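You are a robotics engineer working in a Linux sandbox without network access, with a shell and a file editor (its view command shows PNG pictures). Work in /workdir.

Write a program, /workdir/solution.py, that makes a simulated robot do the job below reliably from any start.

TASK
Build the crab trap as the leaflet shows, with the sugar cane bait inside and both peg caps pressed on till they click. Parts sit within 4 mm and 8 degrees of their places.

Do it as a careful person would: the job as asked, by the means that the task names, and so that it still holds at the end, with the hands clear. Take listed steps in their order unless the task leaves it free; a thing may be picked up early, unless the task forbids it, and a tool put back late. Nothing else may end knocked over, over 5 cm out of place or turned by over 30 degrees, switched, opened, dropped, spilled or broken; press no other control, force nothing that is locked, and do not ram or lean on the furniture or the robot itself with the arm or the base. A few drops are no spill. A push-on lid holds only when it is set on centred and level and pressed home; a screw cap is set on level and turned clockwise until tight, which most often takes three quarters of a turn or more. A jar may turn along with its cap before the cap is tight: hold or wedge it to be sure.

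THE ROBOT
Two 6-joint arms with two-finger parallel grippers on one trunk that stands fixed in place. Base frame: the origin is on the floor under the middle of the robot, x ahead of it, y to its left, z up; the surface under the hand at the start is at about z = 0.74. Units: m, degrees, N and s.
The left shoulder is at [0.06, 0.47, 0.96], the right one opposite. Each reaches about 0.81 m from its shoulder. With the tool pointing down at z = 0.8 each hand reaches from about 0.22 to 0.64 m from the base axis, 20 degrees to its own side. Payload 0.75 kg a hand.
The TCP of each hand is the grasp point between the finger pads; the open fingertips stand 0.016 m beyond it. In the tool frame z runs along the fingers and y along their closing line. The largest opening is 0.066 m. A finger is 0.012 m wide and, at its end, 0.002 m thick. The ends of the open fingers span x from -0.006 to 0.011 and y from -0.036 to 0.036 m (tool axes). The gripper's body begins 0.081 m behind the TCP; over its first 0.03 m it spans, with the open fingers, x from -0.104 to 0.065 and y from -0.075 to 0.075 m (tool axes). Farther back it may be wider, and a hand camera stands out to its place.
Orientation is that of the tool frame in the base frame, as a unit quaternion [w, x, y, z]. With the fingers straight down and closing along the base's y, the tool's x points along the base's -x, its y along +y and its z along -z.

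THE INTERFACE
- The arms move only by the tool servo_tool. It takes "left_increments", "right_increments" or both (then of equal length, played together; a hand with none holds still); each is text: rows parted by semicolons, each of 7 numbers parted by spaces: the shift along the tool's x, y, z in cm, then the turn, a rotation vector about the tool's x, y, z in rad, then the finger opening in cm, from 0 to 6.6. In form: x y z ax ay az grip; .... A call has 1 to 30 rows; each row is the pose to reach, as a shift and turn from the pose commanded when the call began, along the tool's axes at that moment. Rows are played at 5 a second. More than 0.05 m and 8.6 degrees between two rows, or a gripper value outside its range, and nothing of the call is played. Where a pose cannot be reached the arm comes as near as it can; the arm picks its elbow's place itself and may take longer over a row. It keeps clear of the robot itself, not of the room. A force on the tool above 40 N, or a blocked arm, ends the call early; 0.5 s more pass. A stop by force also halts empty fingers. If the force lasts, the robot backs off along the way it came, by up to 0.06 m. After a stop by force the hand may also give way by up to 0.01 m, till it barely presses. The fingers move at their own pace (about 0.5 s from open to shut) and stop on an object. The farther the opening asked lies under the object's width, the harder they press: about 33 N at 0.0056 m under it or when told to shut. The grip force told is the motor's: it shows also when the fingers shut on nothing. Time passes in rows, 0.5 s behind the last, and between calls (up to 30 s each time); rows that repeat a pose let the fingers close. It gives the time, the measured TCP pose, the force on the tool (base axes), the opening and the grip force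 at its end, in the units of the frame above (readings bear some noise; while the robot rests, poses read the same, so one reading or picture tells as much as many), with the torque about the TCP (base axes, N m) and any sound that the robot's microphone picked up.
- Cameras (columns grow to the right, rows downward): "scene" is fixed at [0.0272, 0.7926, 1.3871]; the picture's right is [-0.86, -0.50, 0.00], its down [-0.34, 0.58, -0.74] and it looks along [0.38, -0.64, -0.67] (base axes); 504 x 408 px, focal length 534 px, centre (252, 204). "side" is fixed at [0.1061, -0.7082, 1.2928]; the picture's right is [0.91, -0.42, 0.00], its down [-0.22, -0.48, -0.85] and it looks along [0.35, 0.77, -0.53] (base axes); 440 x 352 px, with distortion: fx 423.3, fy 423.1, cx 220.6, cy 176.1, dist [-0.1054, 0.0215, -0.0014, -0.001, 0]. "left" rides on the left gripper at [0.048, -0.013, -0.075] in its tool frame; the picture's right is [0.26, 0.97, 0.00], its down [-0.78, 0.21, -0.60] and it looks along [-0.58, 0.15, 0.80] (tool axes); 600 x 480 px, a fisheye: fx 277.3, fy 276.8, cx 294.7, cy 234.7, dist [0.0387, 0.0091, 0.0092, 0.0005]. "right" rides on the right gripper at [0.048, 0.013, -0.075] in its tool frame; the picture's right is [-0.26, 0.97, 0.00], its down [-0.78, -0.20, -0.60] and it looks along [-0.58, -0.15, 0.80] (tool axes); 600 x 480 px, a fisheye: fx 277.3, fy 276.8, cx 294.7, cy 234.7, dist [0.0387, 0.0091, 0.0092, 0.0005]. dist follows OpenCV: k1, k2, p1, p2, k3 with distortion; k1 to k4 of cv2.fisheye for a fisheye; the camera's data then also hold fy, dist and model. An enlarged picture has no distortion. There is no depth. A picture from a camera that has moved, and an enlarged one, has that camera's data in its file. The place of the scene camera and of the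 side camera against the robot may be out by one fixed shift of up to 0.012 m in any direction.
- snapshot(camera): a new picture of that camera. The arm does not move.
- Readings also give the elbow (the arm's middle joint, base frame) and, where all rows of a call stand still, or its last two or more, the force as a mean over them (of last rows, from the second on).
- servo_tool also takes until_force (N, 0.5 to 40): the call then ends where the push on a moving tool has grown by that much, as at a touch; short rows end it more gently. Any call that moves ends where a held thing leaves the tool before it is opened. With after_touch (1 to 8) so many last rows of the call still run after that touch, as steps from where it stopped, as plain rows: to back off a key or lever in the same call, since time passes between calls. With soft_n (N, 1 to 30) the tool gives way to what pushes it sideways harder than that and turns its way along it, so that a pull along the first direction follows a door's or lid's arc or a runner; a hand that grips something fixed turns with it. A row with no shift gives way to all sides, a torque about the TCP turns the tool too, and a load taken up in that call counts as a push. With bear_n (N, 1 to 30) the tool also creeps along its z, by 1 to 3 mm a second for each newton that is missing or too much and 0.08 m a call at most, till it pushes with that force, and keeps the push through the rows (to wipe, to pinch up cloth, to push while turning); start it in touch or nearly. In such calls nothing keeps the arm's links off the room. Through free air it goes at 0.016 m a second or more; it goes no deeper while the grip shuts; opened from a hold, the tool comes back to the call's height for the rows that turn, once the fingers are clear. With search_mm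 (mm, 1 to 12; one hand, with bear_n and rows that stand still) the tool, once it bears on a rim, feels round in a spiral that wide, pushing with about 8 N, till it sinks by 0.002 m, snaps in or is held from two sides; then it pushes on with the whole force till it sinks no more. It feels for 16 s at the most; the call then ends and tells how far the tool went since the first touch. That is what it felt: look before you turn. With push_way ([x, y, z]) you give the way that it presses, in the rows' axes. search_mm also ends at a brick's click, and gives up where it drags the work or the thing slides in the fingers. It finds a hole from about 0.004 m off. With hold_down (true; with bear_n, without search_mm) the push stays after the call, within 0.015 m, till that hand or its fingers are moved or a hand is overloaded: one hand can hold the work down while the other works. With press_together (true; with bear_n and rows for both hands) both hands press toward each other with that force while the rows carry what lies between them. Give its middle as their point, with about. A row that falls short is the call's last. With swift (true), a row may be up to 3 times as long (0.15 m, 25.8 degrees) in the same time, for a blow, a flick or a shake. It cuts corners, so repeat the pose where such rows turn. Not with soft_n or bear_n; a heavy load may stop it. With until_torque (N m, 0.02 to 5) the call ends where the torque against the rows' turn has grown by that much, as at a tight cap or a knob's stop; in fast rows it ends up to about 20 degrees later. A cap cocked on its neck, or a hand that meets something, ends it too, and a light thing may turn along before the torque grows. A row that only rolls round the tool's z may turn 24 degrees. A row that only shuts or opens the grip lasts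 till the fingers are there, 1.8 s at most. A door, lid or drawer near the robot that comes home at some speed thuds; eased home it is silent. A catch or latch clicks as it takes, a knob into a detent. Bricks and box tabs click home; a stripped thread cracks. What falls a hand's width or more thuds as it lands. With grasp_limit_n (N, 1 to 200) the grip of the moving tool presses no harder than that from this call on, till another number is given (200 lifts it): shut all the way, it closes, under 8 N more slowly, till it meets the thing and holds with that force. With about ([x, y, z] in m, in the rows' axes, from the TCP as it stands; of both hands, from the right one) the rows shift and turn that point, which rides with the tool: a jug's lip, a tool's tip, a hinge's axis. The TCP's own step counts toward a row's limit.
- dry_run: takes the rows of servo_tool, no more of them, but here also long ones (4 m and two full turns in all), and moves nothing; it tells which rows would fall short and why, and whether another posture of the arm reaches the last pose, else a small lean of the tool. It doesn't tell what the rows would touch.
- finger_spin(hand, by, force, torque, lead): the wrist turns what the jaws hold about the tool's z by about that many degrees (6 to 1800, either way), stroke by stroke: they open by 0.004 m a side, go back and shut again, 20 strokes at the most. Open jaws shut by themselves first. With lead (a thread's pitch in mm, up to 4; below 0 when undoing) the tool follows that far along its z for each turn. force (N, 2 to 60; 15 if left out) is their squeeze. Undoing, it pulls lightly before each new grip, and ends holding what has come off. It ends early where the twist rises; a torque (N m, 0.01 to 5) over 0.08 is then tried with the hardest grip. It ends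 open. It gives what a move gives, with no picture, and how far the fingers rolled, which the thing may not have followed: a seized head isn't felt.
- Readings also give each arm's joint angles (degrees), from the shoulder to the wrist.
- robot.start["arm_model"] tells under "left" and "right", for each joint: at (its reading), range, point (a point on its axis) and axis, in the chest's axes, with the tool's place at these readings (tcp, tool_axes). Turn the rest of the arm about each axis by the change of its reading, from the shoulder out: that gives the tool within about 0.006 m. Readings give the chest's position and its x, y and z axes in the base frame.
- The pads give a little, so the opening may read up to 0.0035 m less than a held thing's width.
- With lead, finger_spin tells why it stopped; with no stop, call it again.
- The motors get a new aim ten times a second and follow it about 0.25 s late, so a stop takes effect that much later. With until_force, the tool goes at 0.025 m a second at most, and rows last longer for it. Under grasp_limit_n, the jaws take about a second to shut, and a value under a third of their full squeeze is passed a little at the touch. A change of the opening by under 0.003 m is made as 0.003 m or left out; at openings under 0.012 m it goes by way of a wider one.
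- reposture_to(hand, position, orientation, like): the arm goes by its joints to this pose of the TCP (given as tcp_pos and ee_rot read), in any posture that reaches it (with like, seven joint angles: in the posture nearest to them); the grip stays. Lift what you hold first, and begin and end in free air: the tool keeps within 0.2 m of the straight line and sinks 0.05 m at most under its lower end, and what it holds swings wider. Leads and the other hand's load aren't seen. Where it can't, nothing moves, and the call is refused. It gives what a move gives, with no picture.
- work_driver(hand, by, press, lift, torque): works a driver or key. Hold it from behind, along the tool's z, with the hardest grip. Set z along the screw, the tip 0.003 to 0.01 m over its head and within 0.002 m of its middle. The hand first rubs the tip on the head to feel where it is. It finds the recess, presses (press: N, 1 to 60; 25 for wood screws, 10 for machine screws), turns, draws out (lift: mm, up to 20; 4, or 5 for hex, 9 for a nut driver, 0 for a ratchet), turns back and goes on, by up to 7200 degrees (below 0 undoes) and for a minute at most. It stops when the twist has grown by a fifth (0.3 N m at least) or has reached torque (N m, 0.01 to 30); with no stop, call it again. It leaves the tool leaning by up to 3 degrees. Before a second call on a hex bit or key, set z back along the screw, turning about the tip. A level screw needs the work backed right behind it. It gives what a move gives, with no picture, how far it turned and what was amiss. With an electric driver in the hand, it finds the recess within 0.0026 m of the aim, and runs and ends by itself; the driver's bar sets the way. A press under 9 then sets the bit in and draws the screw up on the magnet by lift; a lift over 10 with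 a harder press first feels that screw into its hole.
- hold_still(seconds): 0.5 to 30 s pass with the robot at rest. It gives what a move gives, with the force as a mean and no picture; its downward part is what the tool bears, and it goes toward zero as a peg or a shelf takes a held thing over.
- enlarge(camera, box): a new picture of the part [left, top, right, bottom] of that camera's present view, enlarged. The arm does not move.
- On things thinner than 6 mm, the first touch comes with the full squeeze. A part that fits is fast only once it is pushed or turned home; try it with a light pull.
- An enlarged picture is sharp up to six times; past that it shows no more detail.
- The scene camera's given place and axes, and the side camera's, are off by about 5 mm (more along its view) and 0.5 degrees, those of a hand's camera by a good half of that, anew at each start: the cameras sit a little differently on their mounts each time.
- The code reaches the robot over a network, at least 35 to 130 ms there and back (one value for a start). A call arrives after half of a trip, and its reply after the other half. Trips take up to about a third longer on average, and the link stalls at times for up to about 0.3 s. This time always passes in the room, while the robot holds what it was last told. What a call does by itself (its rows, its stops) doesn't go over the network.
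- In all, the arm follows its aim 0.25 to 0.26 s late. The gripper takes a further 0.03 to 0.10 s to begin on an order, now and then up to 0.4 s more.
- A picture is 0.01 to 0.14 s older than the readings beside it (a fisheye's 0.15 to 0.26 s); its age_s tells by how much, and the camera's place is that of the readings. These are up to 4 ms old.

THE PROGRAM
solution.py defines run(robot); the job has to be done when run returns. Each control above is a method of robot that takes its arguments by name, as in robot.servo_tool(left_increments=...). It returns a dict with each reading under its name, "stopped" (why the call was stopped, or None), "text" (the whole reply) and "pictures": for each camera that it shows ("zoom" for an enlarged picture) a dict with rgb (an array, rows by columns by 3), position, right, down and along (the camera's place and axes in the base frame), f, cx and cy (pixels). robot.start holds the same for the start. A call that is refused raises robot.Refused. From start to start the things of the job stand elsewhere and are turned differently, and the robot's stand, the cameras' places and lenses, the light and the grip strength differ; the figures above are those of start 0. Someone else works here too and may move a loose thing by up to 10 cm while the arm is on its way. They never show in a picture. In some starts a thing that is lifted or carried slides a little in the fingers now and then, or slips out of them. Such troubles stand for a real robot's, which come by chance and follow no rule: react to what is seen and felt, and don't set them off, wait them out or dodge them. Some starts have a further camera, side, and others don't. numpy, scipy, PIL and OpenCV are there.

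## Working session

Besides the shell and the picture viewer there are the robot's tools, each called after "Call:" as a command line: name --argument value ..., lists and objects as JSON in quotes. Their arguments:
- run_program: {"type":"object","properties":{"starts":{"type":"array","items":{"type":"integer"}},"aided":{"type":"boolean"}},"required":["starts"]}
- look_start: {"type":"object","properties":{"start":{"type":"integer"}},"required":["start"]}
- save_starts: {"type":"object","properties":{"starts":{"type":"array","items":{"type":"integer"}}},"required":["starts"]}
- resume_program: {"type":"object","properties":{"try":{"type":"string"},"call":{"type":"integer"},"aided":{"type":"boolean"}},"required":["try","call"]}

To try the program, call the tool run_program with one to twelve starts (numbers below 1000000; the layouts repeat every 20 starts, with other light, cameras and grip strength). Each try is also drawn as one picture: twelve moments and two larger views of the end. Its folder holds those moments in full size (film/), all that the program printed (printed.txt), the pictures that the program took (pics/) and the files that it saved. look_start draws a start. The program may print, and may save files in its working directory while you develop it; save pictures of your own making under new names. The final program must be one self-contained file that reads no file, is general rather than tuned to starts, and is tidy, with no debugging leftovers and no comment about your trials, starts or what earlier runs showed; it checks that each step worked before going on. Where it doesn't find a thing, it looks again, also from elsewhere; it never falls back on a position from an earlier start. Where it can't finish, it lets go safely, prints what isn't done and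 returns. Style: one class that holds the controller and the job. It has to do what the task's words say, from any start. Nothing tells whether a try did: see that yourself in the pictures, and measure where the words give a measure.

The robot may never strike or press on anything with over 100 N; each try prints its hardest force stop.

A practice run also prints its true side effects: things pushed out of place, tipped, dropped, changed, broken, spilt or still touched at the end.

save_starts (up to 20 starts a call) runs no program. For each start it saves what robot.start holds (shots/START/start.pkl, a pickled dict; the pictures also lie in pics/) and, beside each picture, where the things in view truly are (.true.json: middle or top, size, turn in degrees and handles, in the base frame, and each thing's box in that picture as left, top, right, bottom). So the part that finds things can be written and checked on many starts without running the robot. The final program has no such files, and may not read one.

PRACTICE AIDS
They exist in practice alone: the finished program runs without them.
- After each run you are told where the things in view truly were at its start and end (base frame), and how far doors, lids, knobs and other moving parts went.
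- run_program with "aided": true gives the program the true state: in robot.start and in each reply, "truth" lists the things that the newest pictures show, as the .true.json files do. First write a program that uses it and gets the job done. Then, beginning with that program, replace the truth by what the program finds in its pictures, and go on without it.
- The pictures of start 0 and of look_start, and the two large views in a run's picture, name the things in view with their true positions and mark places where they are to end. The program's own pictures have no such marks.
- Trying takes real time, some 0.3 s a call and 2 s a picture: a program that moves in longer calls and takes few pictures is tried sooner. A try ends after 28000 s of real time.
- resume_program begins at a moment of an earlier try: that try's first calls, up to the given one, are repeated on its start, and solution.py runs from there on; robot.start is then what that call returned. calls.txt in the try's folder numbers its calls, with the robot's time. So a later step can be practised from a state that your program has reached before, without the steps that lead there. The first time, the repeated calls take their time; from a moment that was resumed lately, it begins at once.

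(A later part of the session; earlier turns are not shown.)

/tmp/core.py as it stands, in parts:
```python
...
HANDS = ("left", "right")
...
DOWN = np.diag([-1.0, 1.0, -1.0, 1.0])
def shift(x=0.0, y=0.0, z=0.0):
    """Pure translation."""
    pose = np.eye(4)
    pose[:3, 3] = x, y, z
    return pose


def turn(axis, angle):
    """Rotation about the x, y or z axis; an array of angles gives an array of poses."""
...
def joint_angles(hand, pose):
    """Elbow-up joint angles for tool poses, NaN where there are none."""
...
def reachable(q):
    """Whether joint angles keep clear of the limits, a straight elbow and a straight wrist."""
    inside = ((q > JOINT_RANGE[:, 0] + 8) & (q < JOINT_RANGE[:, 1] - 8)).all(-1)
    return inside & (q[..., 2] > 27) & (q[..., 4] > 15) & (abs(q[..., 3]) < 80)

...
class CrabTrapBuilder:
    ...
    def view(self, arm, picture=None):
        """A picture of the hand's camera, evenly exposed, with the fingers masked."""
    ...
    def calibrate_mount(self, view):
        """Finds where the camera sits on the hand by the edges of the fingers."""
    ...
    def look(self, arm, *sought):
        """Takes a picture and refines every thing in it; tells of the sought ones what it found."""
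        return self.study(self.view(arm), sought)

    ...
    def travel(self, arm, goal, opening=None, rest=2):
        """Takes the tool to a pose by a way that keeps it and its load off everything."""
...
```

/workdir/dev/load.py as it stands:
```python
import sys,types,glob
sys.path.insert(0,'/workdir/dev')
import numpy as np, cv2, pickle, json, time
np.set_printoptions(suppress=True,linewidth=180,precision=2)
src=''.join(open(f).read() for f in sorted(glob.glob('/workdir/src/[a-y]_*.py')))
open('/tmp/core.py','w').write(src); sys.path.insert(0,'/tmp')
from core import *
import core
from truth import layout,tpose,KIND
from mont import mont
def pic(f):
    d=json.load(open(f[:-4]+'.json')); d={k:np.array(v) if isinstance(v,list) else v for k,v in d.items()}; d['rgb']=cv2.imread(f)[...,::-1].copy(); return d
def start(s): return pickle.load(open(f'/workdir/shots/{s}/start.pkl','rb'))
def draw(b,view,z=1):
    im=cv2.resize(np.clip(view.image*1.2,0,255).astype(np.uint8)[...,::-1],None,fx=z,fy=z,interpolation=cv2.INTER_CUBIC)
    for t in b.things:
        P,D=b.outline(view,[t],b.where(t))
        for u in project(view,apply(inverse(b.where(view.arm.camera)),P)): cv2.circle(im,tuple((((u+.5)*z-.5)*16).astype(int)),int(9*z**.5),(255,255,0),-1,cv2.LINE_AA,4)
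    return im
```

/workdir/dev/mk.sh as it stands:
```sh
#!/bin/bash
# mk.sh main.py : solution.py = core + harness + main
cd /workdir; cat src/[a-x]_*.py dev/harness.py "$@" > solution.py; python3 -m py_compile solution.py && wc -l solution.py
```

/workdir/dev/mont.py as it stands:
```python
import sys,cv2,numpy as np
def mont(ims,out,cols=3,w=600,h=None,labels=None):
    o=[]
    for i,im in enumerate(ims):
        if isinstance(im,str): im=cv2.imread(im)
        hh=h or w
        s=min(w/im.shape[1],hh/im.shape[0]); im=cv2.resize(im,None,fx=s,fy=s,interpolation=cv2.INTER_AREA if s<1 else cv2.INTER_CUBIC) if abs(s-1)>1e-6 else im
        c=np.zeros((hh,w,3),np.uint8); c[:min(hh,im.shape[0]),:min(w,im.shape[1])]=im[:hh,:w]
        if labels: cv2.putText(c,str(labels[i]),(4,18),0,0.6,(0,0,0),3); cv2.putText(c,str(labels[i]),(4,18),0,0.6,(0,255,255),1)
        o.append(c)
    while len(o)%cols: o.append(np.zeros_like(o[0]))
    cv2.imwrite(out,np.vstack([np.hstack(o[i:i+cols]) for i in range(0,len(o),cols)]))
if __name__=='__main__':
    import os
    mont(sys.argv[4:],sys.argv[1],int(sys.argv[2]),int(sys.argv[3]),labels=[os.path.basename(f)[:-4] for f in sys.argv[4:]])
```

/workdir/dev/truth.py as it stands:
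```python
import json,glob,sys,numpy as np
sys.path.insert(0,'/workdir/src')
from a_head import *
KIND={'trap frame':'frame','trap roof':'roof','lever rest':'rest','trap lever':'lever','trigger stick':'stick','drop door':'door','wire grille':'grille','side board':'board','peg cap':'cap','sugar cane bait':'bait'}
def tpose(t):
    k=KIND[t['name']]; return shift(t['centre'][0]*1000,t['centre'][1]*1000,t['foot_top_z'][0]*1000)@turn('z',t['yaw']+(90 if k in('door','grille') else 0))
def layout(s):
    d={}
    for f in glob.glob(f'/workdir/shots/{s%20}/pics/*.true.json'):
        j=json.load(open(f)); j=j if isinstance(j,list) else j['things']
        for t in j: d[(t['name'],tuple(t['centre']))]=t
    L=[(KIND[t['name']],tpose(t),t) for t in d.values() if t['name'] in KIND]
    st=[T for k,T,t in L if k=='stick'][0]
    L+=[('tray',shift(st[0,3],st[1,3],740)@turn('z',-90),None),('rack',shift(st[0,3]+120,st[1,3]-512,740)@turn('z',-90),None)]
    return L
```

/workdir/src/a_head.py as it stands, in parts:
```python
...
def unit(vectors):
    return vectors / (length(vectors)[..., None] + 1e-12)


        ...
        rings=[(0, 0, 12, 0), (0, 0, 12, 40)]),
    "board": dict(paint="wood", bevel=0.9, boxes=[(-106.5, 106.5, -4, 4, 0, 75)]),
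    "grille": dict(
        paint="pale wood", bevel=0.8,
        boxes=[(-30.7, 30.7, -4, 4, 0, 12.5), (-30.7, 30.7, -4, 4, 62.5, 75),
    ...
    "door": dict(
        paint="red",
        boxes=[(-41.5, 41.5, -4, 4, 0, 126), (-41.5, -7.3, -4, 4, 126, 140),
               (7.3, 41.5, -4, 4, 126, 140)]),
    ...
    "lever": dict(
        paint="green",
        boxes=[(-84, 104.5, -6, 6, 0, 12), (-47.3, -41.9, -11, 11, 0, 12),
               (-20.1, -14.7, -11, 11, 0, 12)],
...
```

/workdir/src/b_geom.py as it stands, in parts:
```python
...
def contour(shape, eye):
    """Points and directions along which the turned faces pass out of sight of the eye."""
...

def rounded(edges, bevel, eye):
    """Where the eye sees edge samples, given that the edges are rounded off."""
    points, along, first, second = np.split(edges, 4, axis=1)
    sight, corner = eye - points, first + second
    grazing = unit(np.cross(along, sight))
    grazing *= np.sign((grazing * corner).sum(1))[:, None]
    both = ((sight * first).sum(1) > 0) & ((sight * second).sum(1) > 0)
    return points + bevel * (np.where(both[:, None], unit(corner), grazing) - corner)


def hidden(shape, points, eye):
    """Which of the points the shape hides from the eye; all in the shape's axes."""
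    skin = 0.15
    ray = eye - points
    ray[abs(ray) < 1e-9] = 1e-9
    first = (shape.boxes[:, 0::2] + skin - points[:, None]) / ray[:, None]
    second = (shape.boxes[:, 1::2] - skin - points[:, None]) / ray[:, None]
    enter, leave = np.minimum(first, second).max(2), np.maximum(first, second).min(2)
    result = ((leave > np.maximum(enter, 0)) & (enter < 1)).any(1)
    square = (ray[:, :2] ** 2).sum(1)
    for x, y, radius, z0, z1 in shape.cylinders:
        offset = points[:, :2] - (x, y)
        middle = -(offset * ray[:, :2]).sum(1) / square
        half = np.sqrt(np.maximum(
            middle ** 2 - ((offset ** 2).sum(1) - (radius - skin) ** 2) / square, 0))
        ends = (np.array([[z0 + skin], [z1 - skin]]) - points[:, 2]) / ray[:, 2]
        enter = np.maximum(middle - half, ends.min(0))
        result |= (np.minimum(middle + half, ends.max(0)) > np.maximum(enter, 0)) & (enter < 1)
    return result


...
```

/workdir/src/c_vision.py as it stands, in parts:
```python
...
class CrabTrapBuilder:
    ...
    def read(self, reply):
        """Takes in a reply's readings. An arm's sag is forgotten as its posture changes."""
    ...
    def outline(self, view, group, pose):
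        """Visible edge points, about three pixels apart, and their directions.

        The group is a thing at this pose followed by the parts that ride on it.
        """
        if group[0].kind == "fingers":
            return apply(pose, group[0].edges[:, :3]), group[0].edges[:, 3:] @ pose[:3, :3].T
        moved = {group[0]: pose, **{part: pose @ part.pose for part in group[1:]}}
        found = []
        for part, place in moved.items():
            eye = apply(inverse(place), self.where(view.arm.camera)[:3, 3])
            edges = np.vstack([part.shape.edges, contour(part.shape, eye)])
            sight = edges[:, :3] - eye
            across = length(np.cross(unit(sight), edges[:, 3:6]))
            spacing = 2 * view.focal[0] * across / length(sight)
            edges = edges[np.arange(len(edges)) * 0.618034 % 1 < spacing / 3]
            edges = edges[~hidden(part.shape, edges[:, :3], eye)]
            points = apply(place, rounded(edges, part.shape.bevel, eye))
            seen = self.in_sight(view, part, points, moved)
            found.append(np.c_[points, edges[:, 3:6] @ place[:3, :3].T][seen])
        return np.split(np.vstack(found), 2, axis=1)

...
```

View /workdir/start0/pics/000_scene.png

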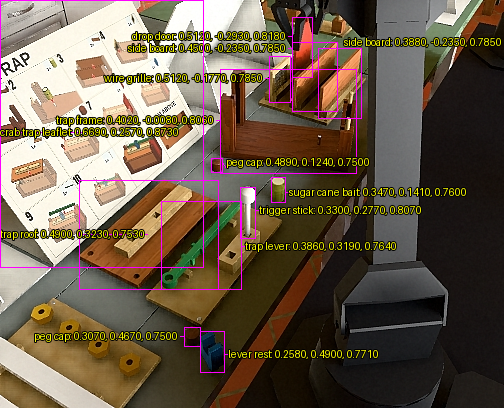

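View /workdir/pics/leaf.png

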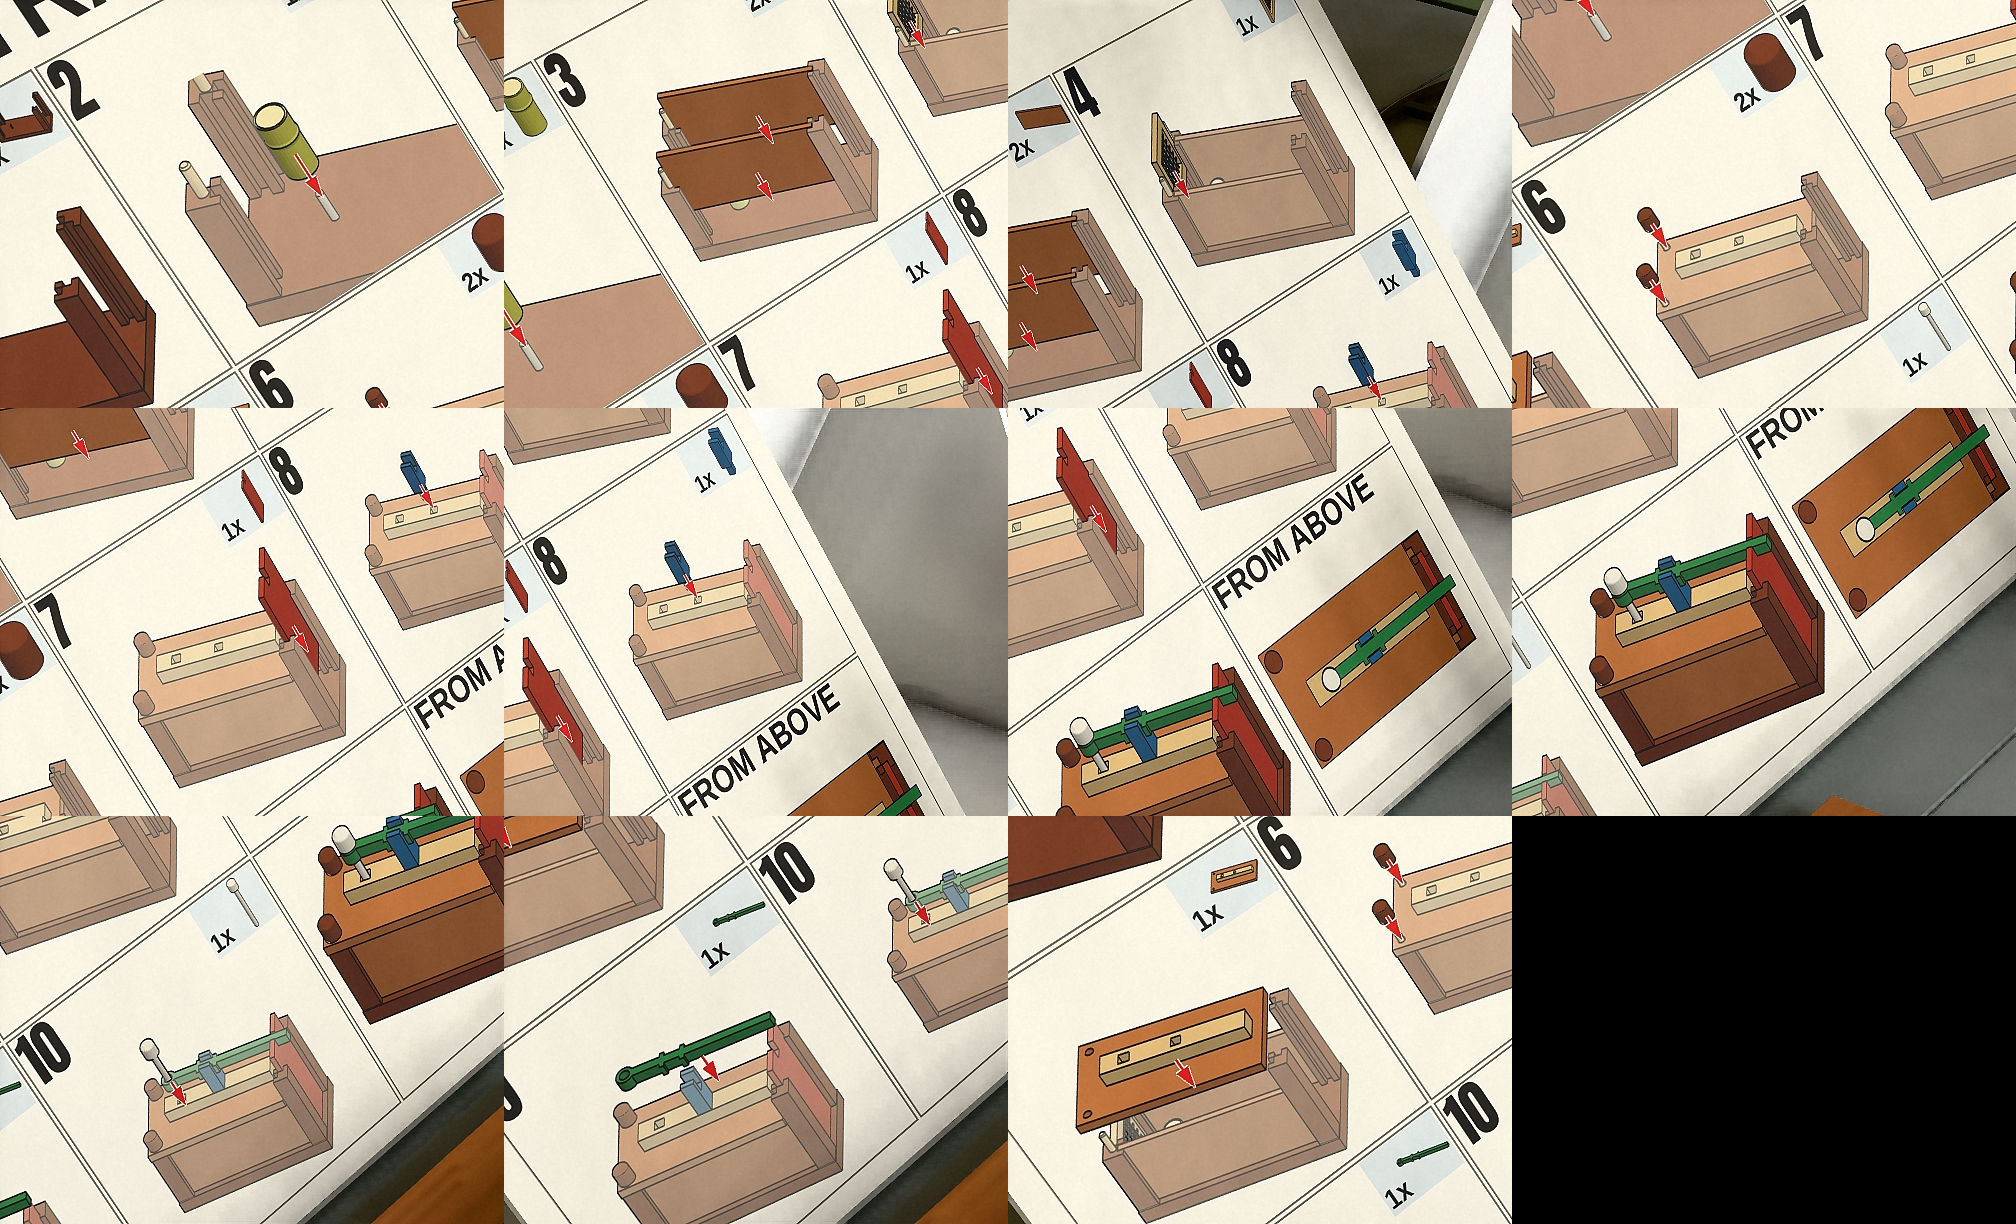

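View /workdir/pics/all0.png

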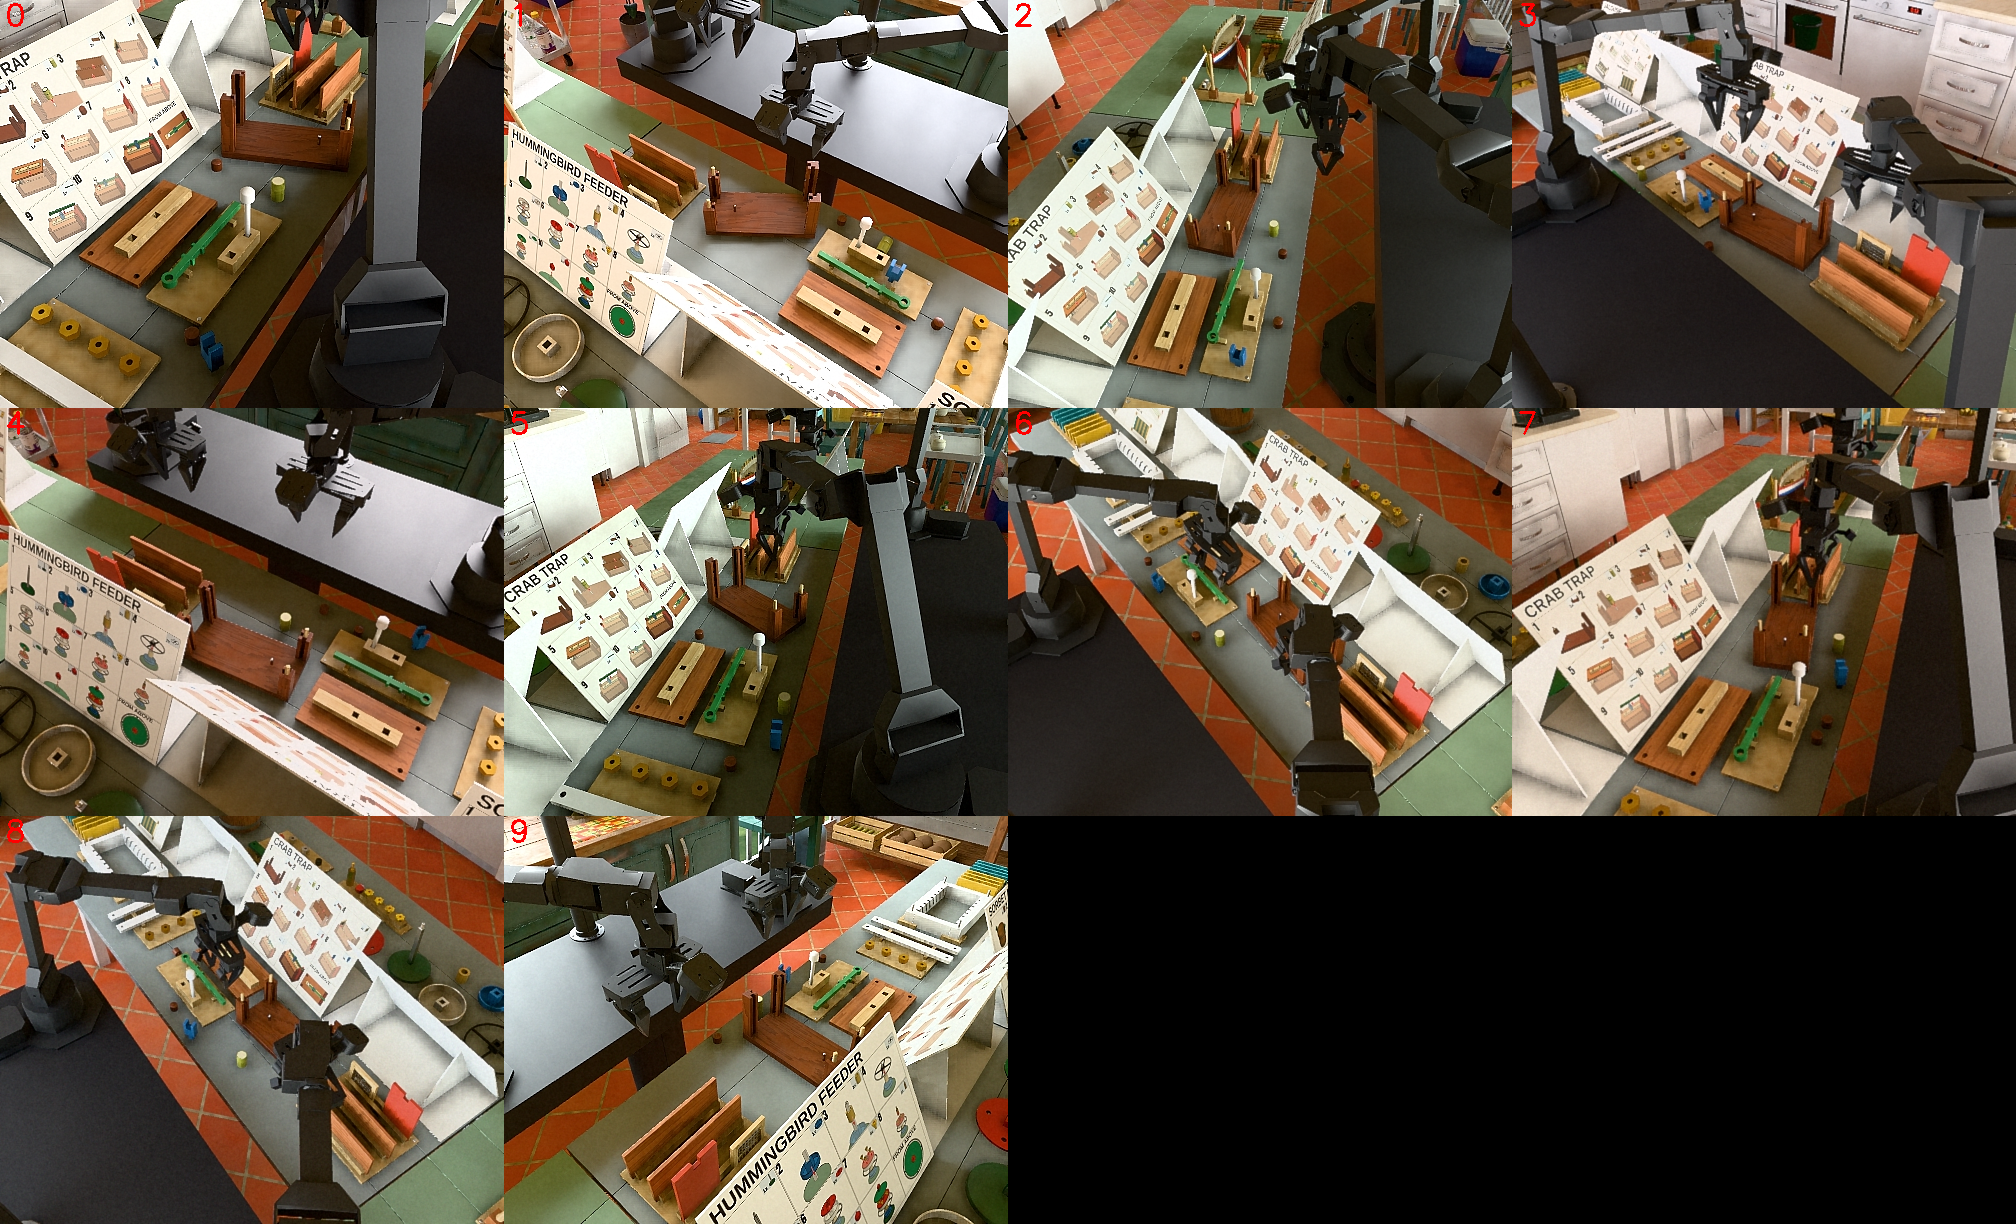

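```bash
cd /workdir && python3 - <<'E'
import re
p='src/b_geom.py'; s=open(p).read()
old=s[s.index('def rounded('):s.index('def hidden(')]
new='''def silhouette(shape, eye):
    """Samples of the edges at which the shape passes out of sight of the eye."""
    edges = np.vstack([shape.edges, contour(shape, eye)])
    sight = eye - edges[:, :3]
    return edges[((sight * edges[:, 6:9]).sum(1) <= 0) | ((sight * edges[:, 9:]).sum(1) <= 0)]


def rounded(edges, bevel, eye):
    """Where the eye sees edge samples, given that the edges are rounded off."""
    points, along, first, second = np.split(edges, 4, axis=1)
    corner, grazing = first + second, unit(np.cross(along, eye - points))
    return points + bevel * (grazing * np.sign((grazing * corner).sum(1))[:, None] - corner)


'''
s=s.replace(old,new); open(p,'w').write(s)
p='src/c_vision.py'; s=open(p).read()
s=s.replace("edges = np.vstack([part.shape.edges, contour(part.shape, eye)])","edges = silhouette(part.shape, eye)"); open(p,'w').write(s)
p='src/a_head.py'; s=open(p).read()
s=s.replace('paint="wood", bevel=0.9','paint="wood", bevel=1.2').replace('paint="pale wood", bevel=0.8','paint="pale wood", bevel=0.6').replace('paint="red",\n','paint="red", bevel=0.6,\n').replace('paint="green",\n','paint="green", bevel=0.3,\n')
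open(p,'w').write(s)
E
python3 - <<'E'
import sys; sys.path.insert(0,'/workdir/dev')
from load import *
for s in range(20):
    st=start(s); L=layout(s); tr=[T for k,T,t in L if k=='tray'][0]
    print(s,np.round(np.array(st['left_tcp_pos'])*1000),np.round(np.array(st['right_tcp_pos'])*1000),'tray',tr[:2,3],' '.join('%s(%d,%d)'%(k[:2],*(T[:2,3]-tr[:2,3])) for k,T,t in L if k in('frame','bait','cap','rest','lever','roof')))
E
ls runs/017_start24/pics | head -8
```

```text
0 [ 343.   83. 1035.] [ 310. -170. 1087.] tray [330. 277.] fr(72,-285) ba(17,-136) ro(160,46) re(-72,213) le(56,42) ca(159,-153) ca(-23,190)
1 [335. 113. 990.] [ 260. -127. 1078.] tray [330. 277.] fr(32,-233) ba(-46,46) ro(160,46) re(23,91) le(63,41) ca(60,206) ca(-59,-66)
2 [ 328.  131. 1056.] [ 385. -157.  965.] tray [430. 277.] fr(131,-243) ba(-3,-211) ro(162,68) re(6,139) le(61,10) ca(-55,38) ca(-37,-145)
3 [ 271.  103. 1079.] [ 388. -151.  965.] tray [280. 327.] fr(97,-228) ba(-5,204) ro(160,46) re(29,-49) le(-60,187) ca(142,213) ca(-47,-154)
4 [ 308.  174. 1056.] [ 330. -125. 1042.] tray [280. 327.] fr(152,-224) ba(38,-192) ro(160,46) re(-69,77) le(56,42) ca(-37,-45) ca(-52,-139)
5 [350.  40. 965.] [ 334. -251. 1066.] tray [330. 227.] fr(81,-239) ba(-70,62) ro(160,46) re(-76,152) le(56,42) ca(-11,209) ca(182,-101)
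6 [ 353.  225. 1014.] [345. -70. 965.] tray [380. 377.] fr(129,-245) ba(-21,-142) ro(152,114) re(-53,95) le(56,42) ca(-61,-93) ca(-24,205)
7 [347.  65. 964.] [ 359. -213. 1060.] tray [330. 227.] fr(93,-236) ba(-30,-221) ro(163,88) re(-59,-104) le(56,42) ca(-60,2) ca(-52,44)
8 [ 366.  202. 1042.] [ 328. -129. 1021.] tray [380. 377.] fr(130,-231) ba(-3,-230) ro(160,46) re(-63,-92) le(56,42) ca(-52,15) ca(54,183)
9 [ 328.  130. 1010.] [ 365. -202. 1018.] tray [330. 277.] fr(100,-179) ba(-60,-140) ro(160,46) re(-71,-20) le(56,42) ca(-57,141) ca(-64,-279)
10 [ 289.    8. 1047.] [ 378. -326. 1054.] tray [280. 177.] fr(85,-259) ba(179,-131) ro(161,19) re(-30,-92) le(57,44) ca(65,-154) ca(-67,121)
11 [ 339.  101. 1029.] [ 322. -145. 1050.] tray [280. 277.] fr(35,-216) ba(-48,31) ro(160,46) re(62,179) le(56,42) ca(-55,84) ca(177,-143)
12 [ 319.  154. 1027.] [ 380. -170.  966.] tray [280. 277.] fr(54,-194) ba(43,-311) ro(160,46) re(33,132) le(32,202) ca(-53,-94) ca(37,42)
13 [ 334.  116. 1016.] [ 368. -198. 1024.] tray [280. 277.] fr(102,-237) ba(-66,131) ro(160,46) re(-73,-37) le(56,42) ca(-51,-151) ca(-56,-105)
14 [ 339.  100. 1017.] [ 362. -207.  992.] tray [330. 227.] fr(107,-233) ba(-11,-126) ro(160,86) re(-68,-99) le(56,42) ca(-16,197) ca(4,-314)
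15 [ 302.  185. 1078.] [343. -77. 965.] tray [430. 377.] fr(81,-285) ba(91,-130) ro(157,32) re(-50,166) le(56,42) ca(195,178) ca(-53,113)
16 [349.  47. 965.] [ 344. -238. 1094.] tray [380. 227.] fr(94,-309) ba(-22,-196) ro(160,46) re(-75,131) le(48,-112) ca(-37,60) ca(137,-168)
17 [ 322.  145. 1004.] [ 272.  -98. 1058.] tray [330. 327.] fr(106,-246) ba(-43,-313) ro(160,46) re(34,-60) le(38,206) ca(30,70) ca(5,-136)
18 [ 326.  136. 1010.] [ 274.  -93. 1074.] tray [380. 327.] fr(153,-234) ba(21,-282) ro(160,46) re(-11,93) le(56,42) ca(41,-178) ca(-56,172)
19 [ 270.  105. 1076.] [ 320. -150. 1062.] tray [280. 327.] fr(138,-224) ba(-36,-201) ro(161,38) re(26,-211) le(57,42) ca(-66,-97) ca(33,206)
000_left.json
000_left.png
000_right.json
000_right.png
000_scene.json
000_scene.png
000_side.json
000_side.png
```

```bash
cd /workdir && cat > dev/m6.py <<'E'
def main(b):
    for a in b.arms: b.calibrate_mount(b.view(a,b.robot.start['pictures'][a.hand]))
    for k,x,y,z in((1,230,-290,1020),(1,230,-60,1020),(1,290,-390,1080),(0,230,180,1020),(0,260,400,1020),(0,330,520,1020)):
        b.travel(b.arms[k],shift(x,y,z)@DOWN); b.look(b.arms[k])
E
python3 - <<'E'
import sys; sys.path.insert(0,'/workdir/dev')
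from load import *
for k,x,y,z in((1,230,-290,1020),(1,230,-60,1020),(1,290,-390,1080),(0,230,180,1020),(0,260,400,1020),(0,330,520,1020),(0,230,60,1020)):
    q=joint_angles(HANDS[k],shift(x,y,z)@DOWN); print(k,x,y,z,q,reachable(q))
E
python3 dev/mont.py pics/m.png 3 600 $(ls runs/017_start24/pics/*right.png | sed -n 2p) $(ls runs/017_start24/pics/*left.png | sed -n 2,3p)
```

```text
1 230 -290 1020 [ 46.64 -20.61 118.7    0.    81.91  46.64] True
1 230 -60 1020 [67.48 16.77 75.18  0.   88.05 67.48] True
1 290 -390 1080 [ 19.18 -21.84 108.22   0.    93.61  19.18] True
0 230 180 1020 [-59.62  -3.92 102.3    0.    81.62 -59.62] True
0 260 400 1020 [-19.29 -27.67 124.15   0.    83.52 -19.29] True
0 330 520 1020 [ 10.49 -15.42 114.14   0.    81.29  10.49] True
0 230 60 1020 [-67.48  16.77  75.18   0.    88.05 -67.48] True
```

View /workdir/pics/m.png

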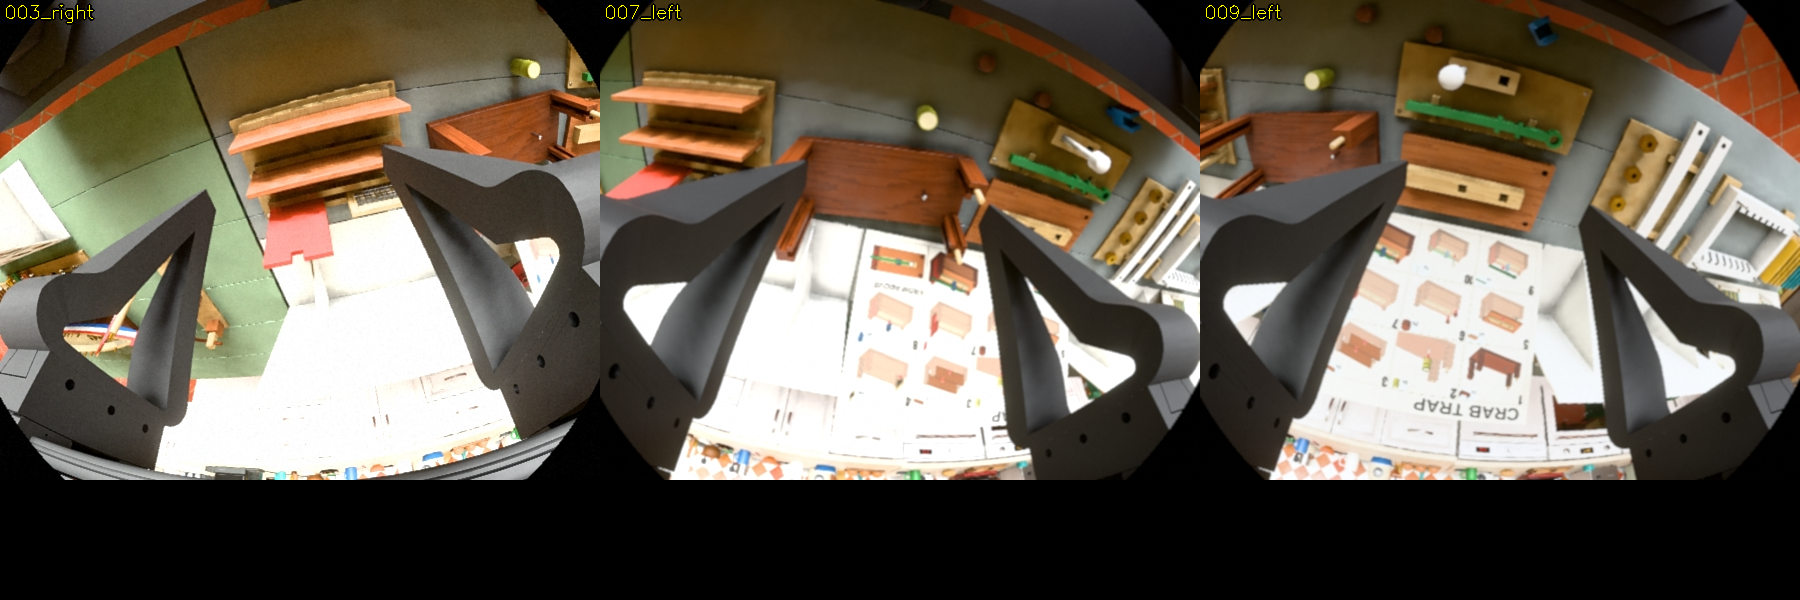

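```bash
cd /workdir && cat > dev/m6.py <<'E'
def main(b):
    b.note=lambda *a:None
    for a in b.arms: b.calibrate_mount(b.view(a,b.robot.start['pictures'][a.hand]))
    for k,x,y in((1,310,-250),(1,380,-120),(1,250,-380),(0,310,50),(0,310,330),(0,380,200),(0,250,480)):
        b.travel(b.arms[k],shift(x,y,1060)@turn('y',-15)@DOWN); b.view(b.arms[k])
E
python3 - <<'E'
import sys; sys.path.insert(0,'/workdir/dev')
from load import *
for k,x,y in((1,310,-250),(1,380,-120),(1,250,-380),(0,310,50),(0,310,330),(0,380,200),(0,250,480)):
    T=shift(x,y,1060)@turn('y',-15)@DOWN; q=joint_angles(HANDS[k],T); print(k,x,y,q,reachable(q),T[:3,2])
E
dev/mk.sh dev/m6.py && python3 dev/smoke.py 3 | grep -v '^$' | head
```

```text
1 310 -250 [ 47.97 -11.97 104.46 -11.35  77.58  49.45] True [ 0.26  0.   -0.97]
1 380 -120 [ 52.53  16.3   69.53 -11.9   85.02  52.61] True [ 0.26  0.   -0.97]
1 250 -380 [ 33.05 -37.38 123.92  -8.22  80.89  33.46] True [ 0.26  0.   -0.97]
0 310 50 [-64.72  21.7   61.34  13.54  90.42 -63.85] True [ 0.26  0.   -0.97]
0 310 330 [-35.22 -22.08 113.54   8.84  76.35 -36.39] True [ 0.26  0.   -0.97]
0 380 200 [-45.18   3.98  86.45  10.78  79.07 -46.25] True [ 0.26  0.   -0.97]
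0 250 480 [  4.14 -42.76 126.66  -1.08  81.14   4.16] True [ 0.26  0.   -0.97]
1549 solution.py
CPU 1
```

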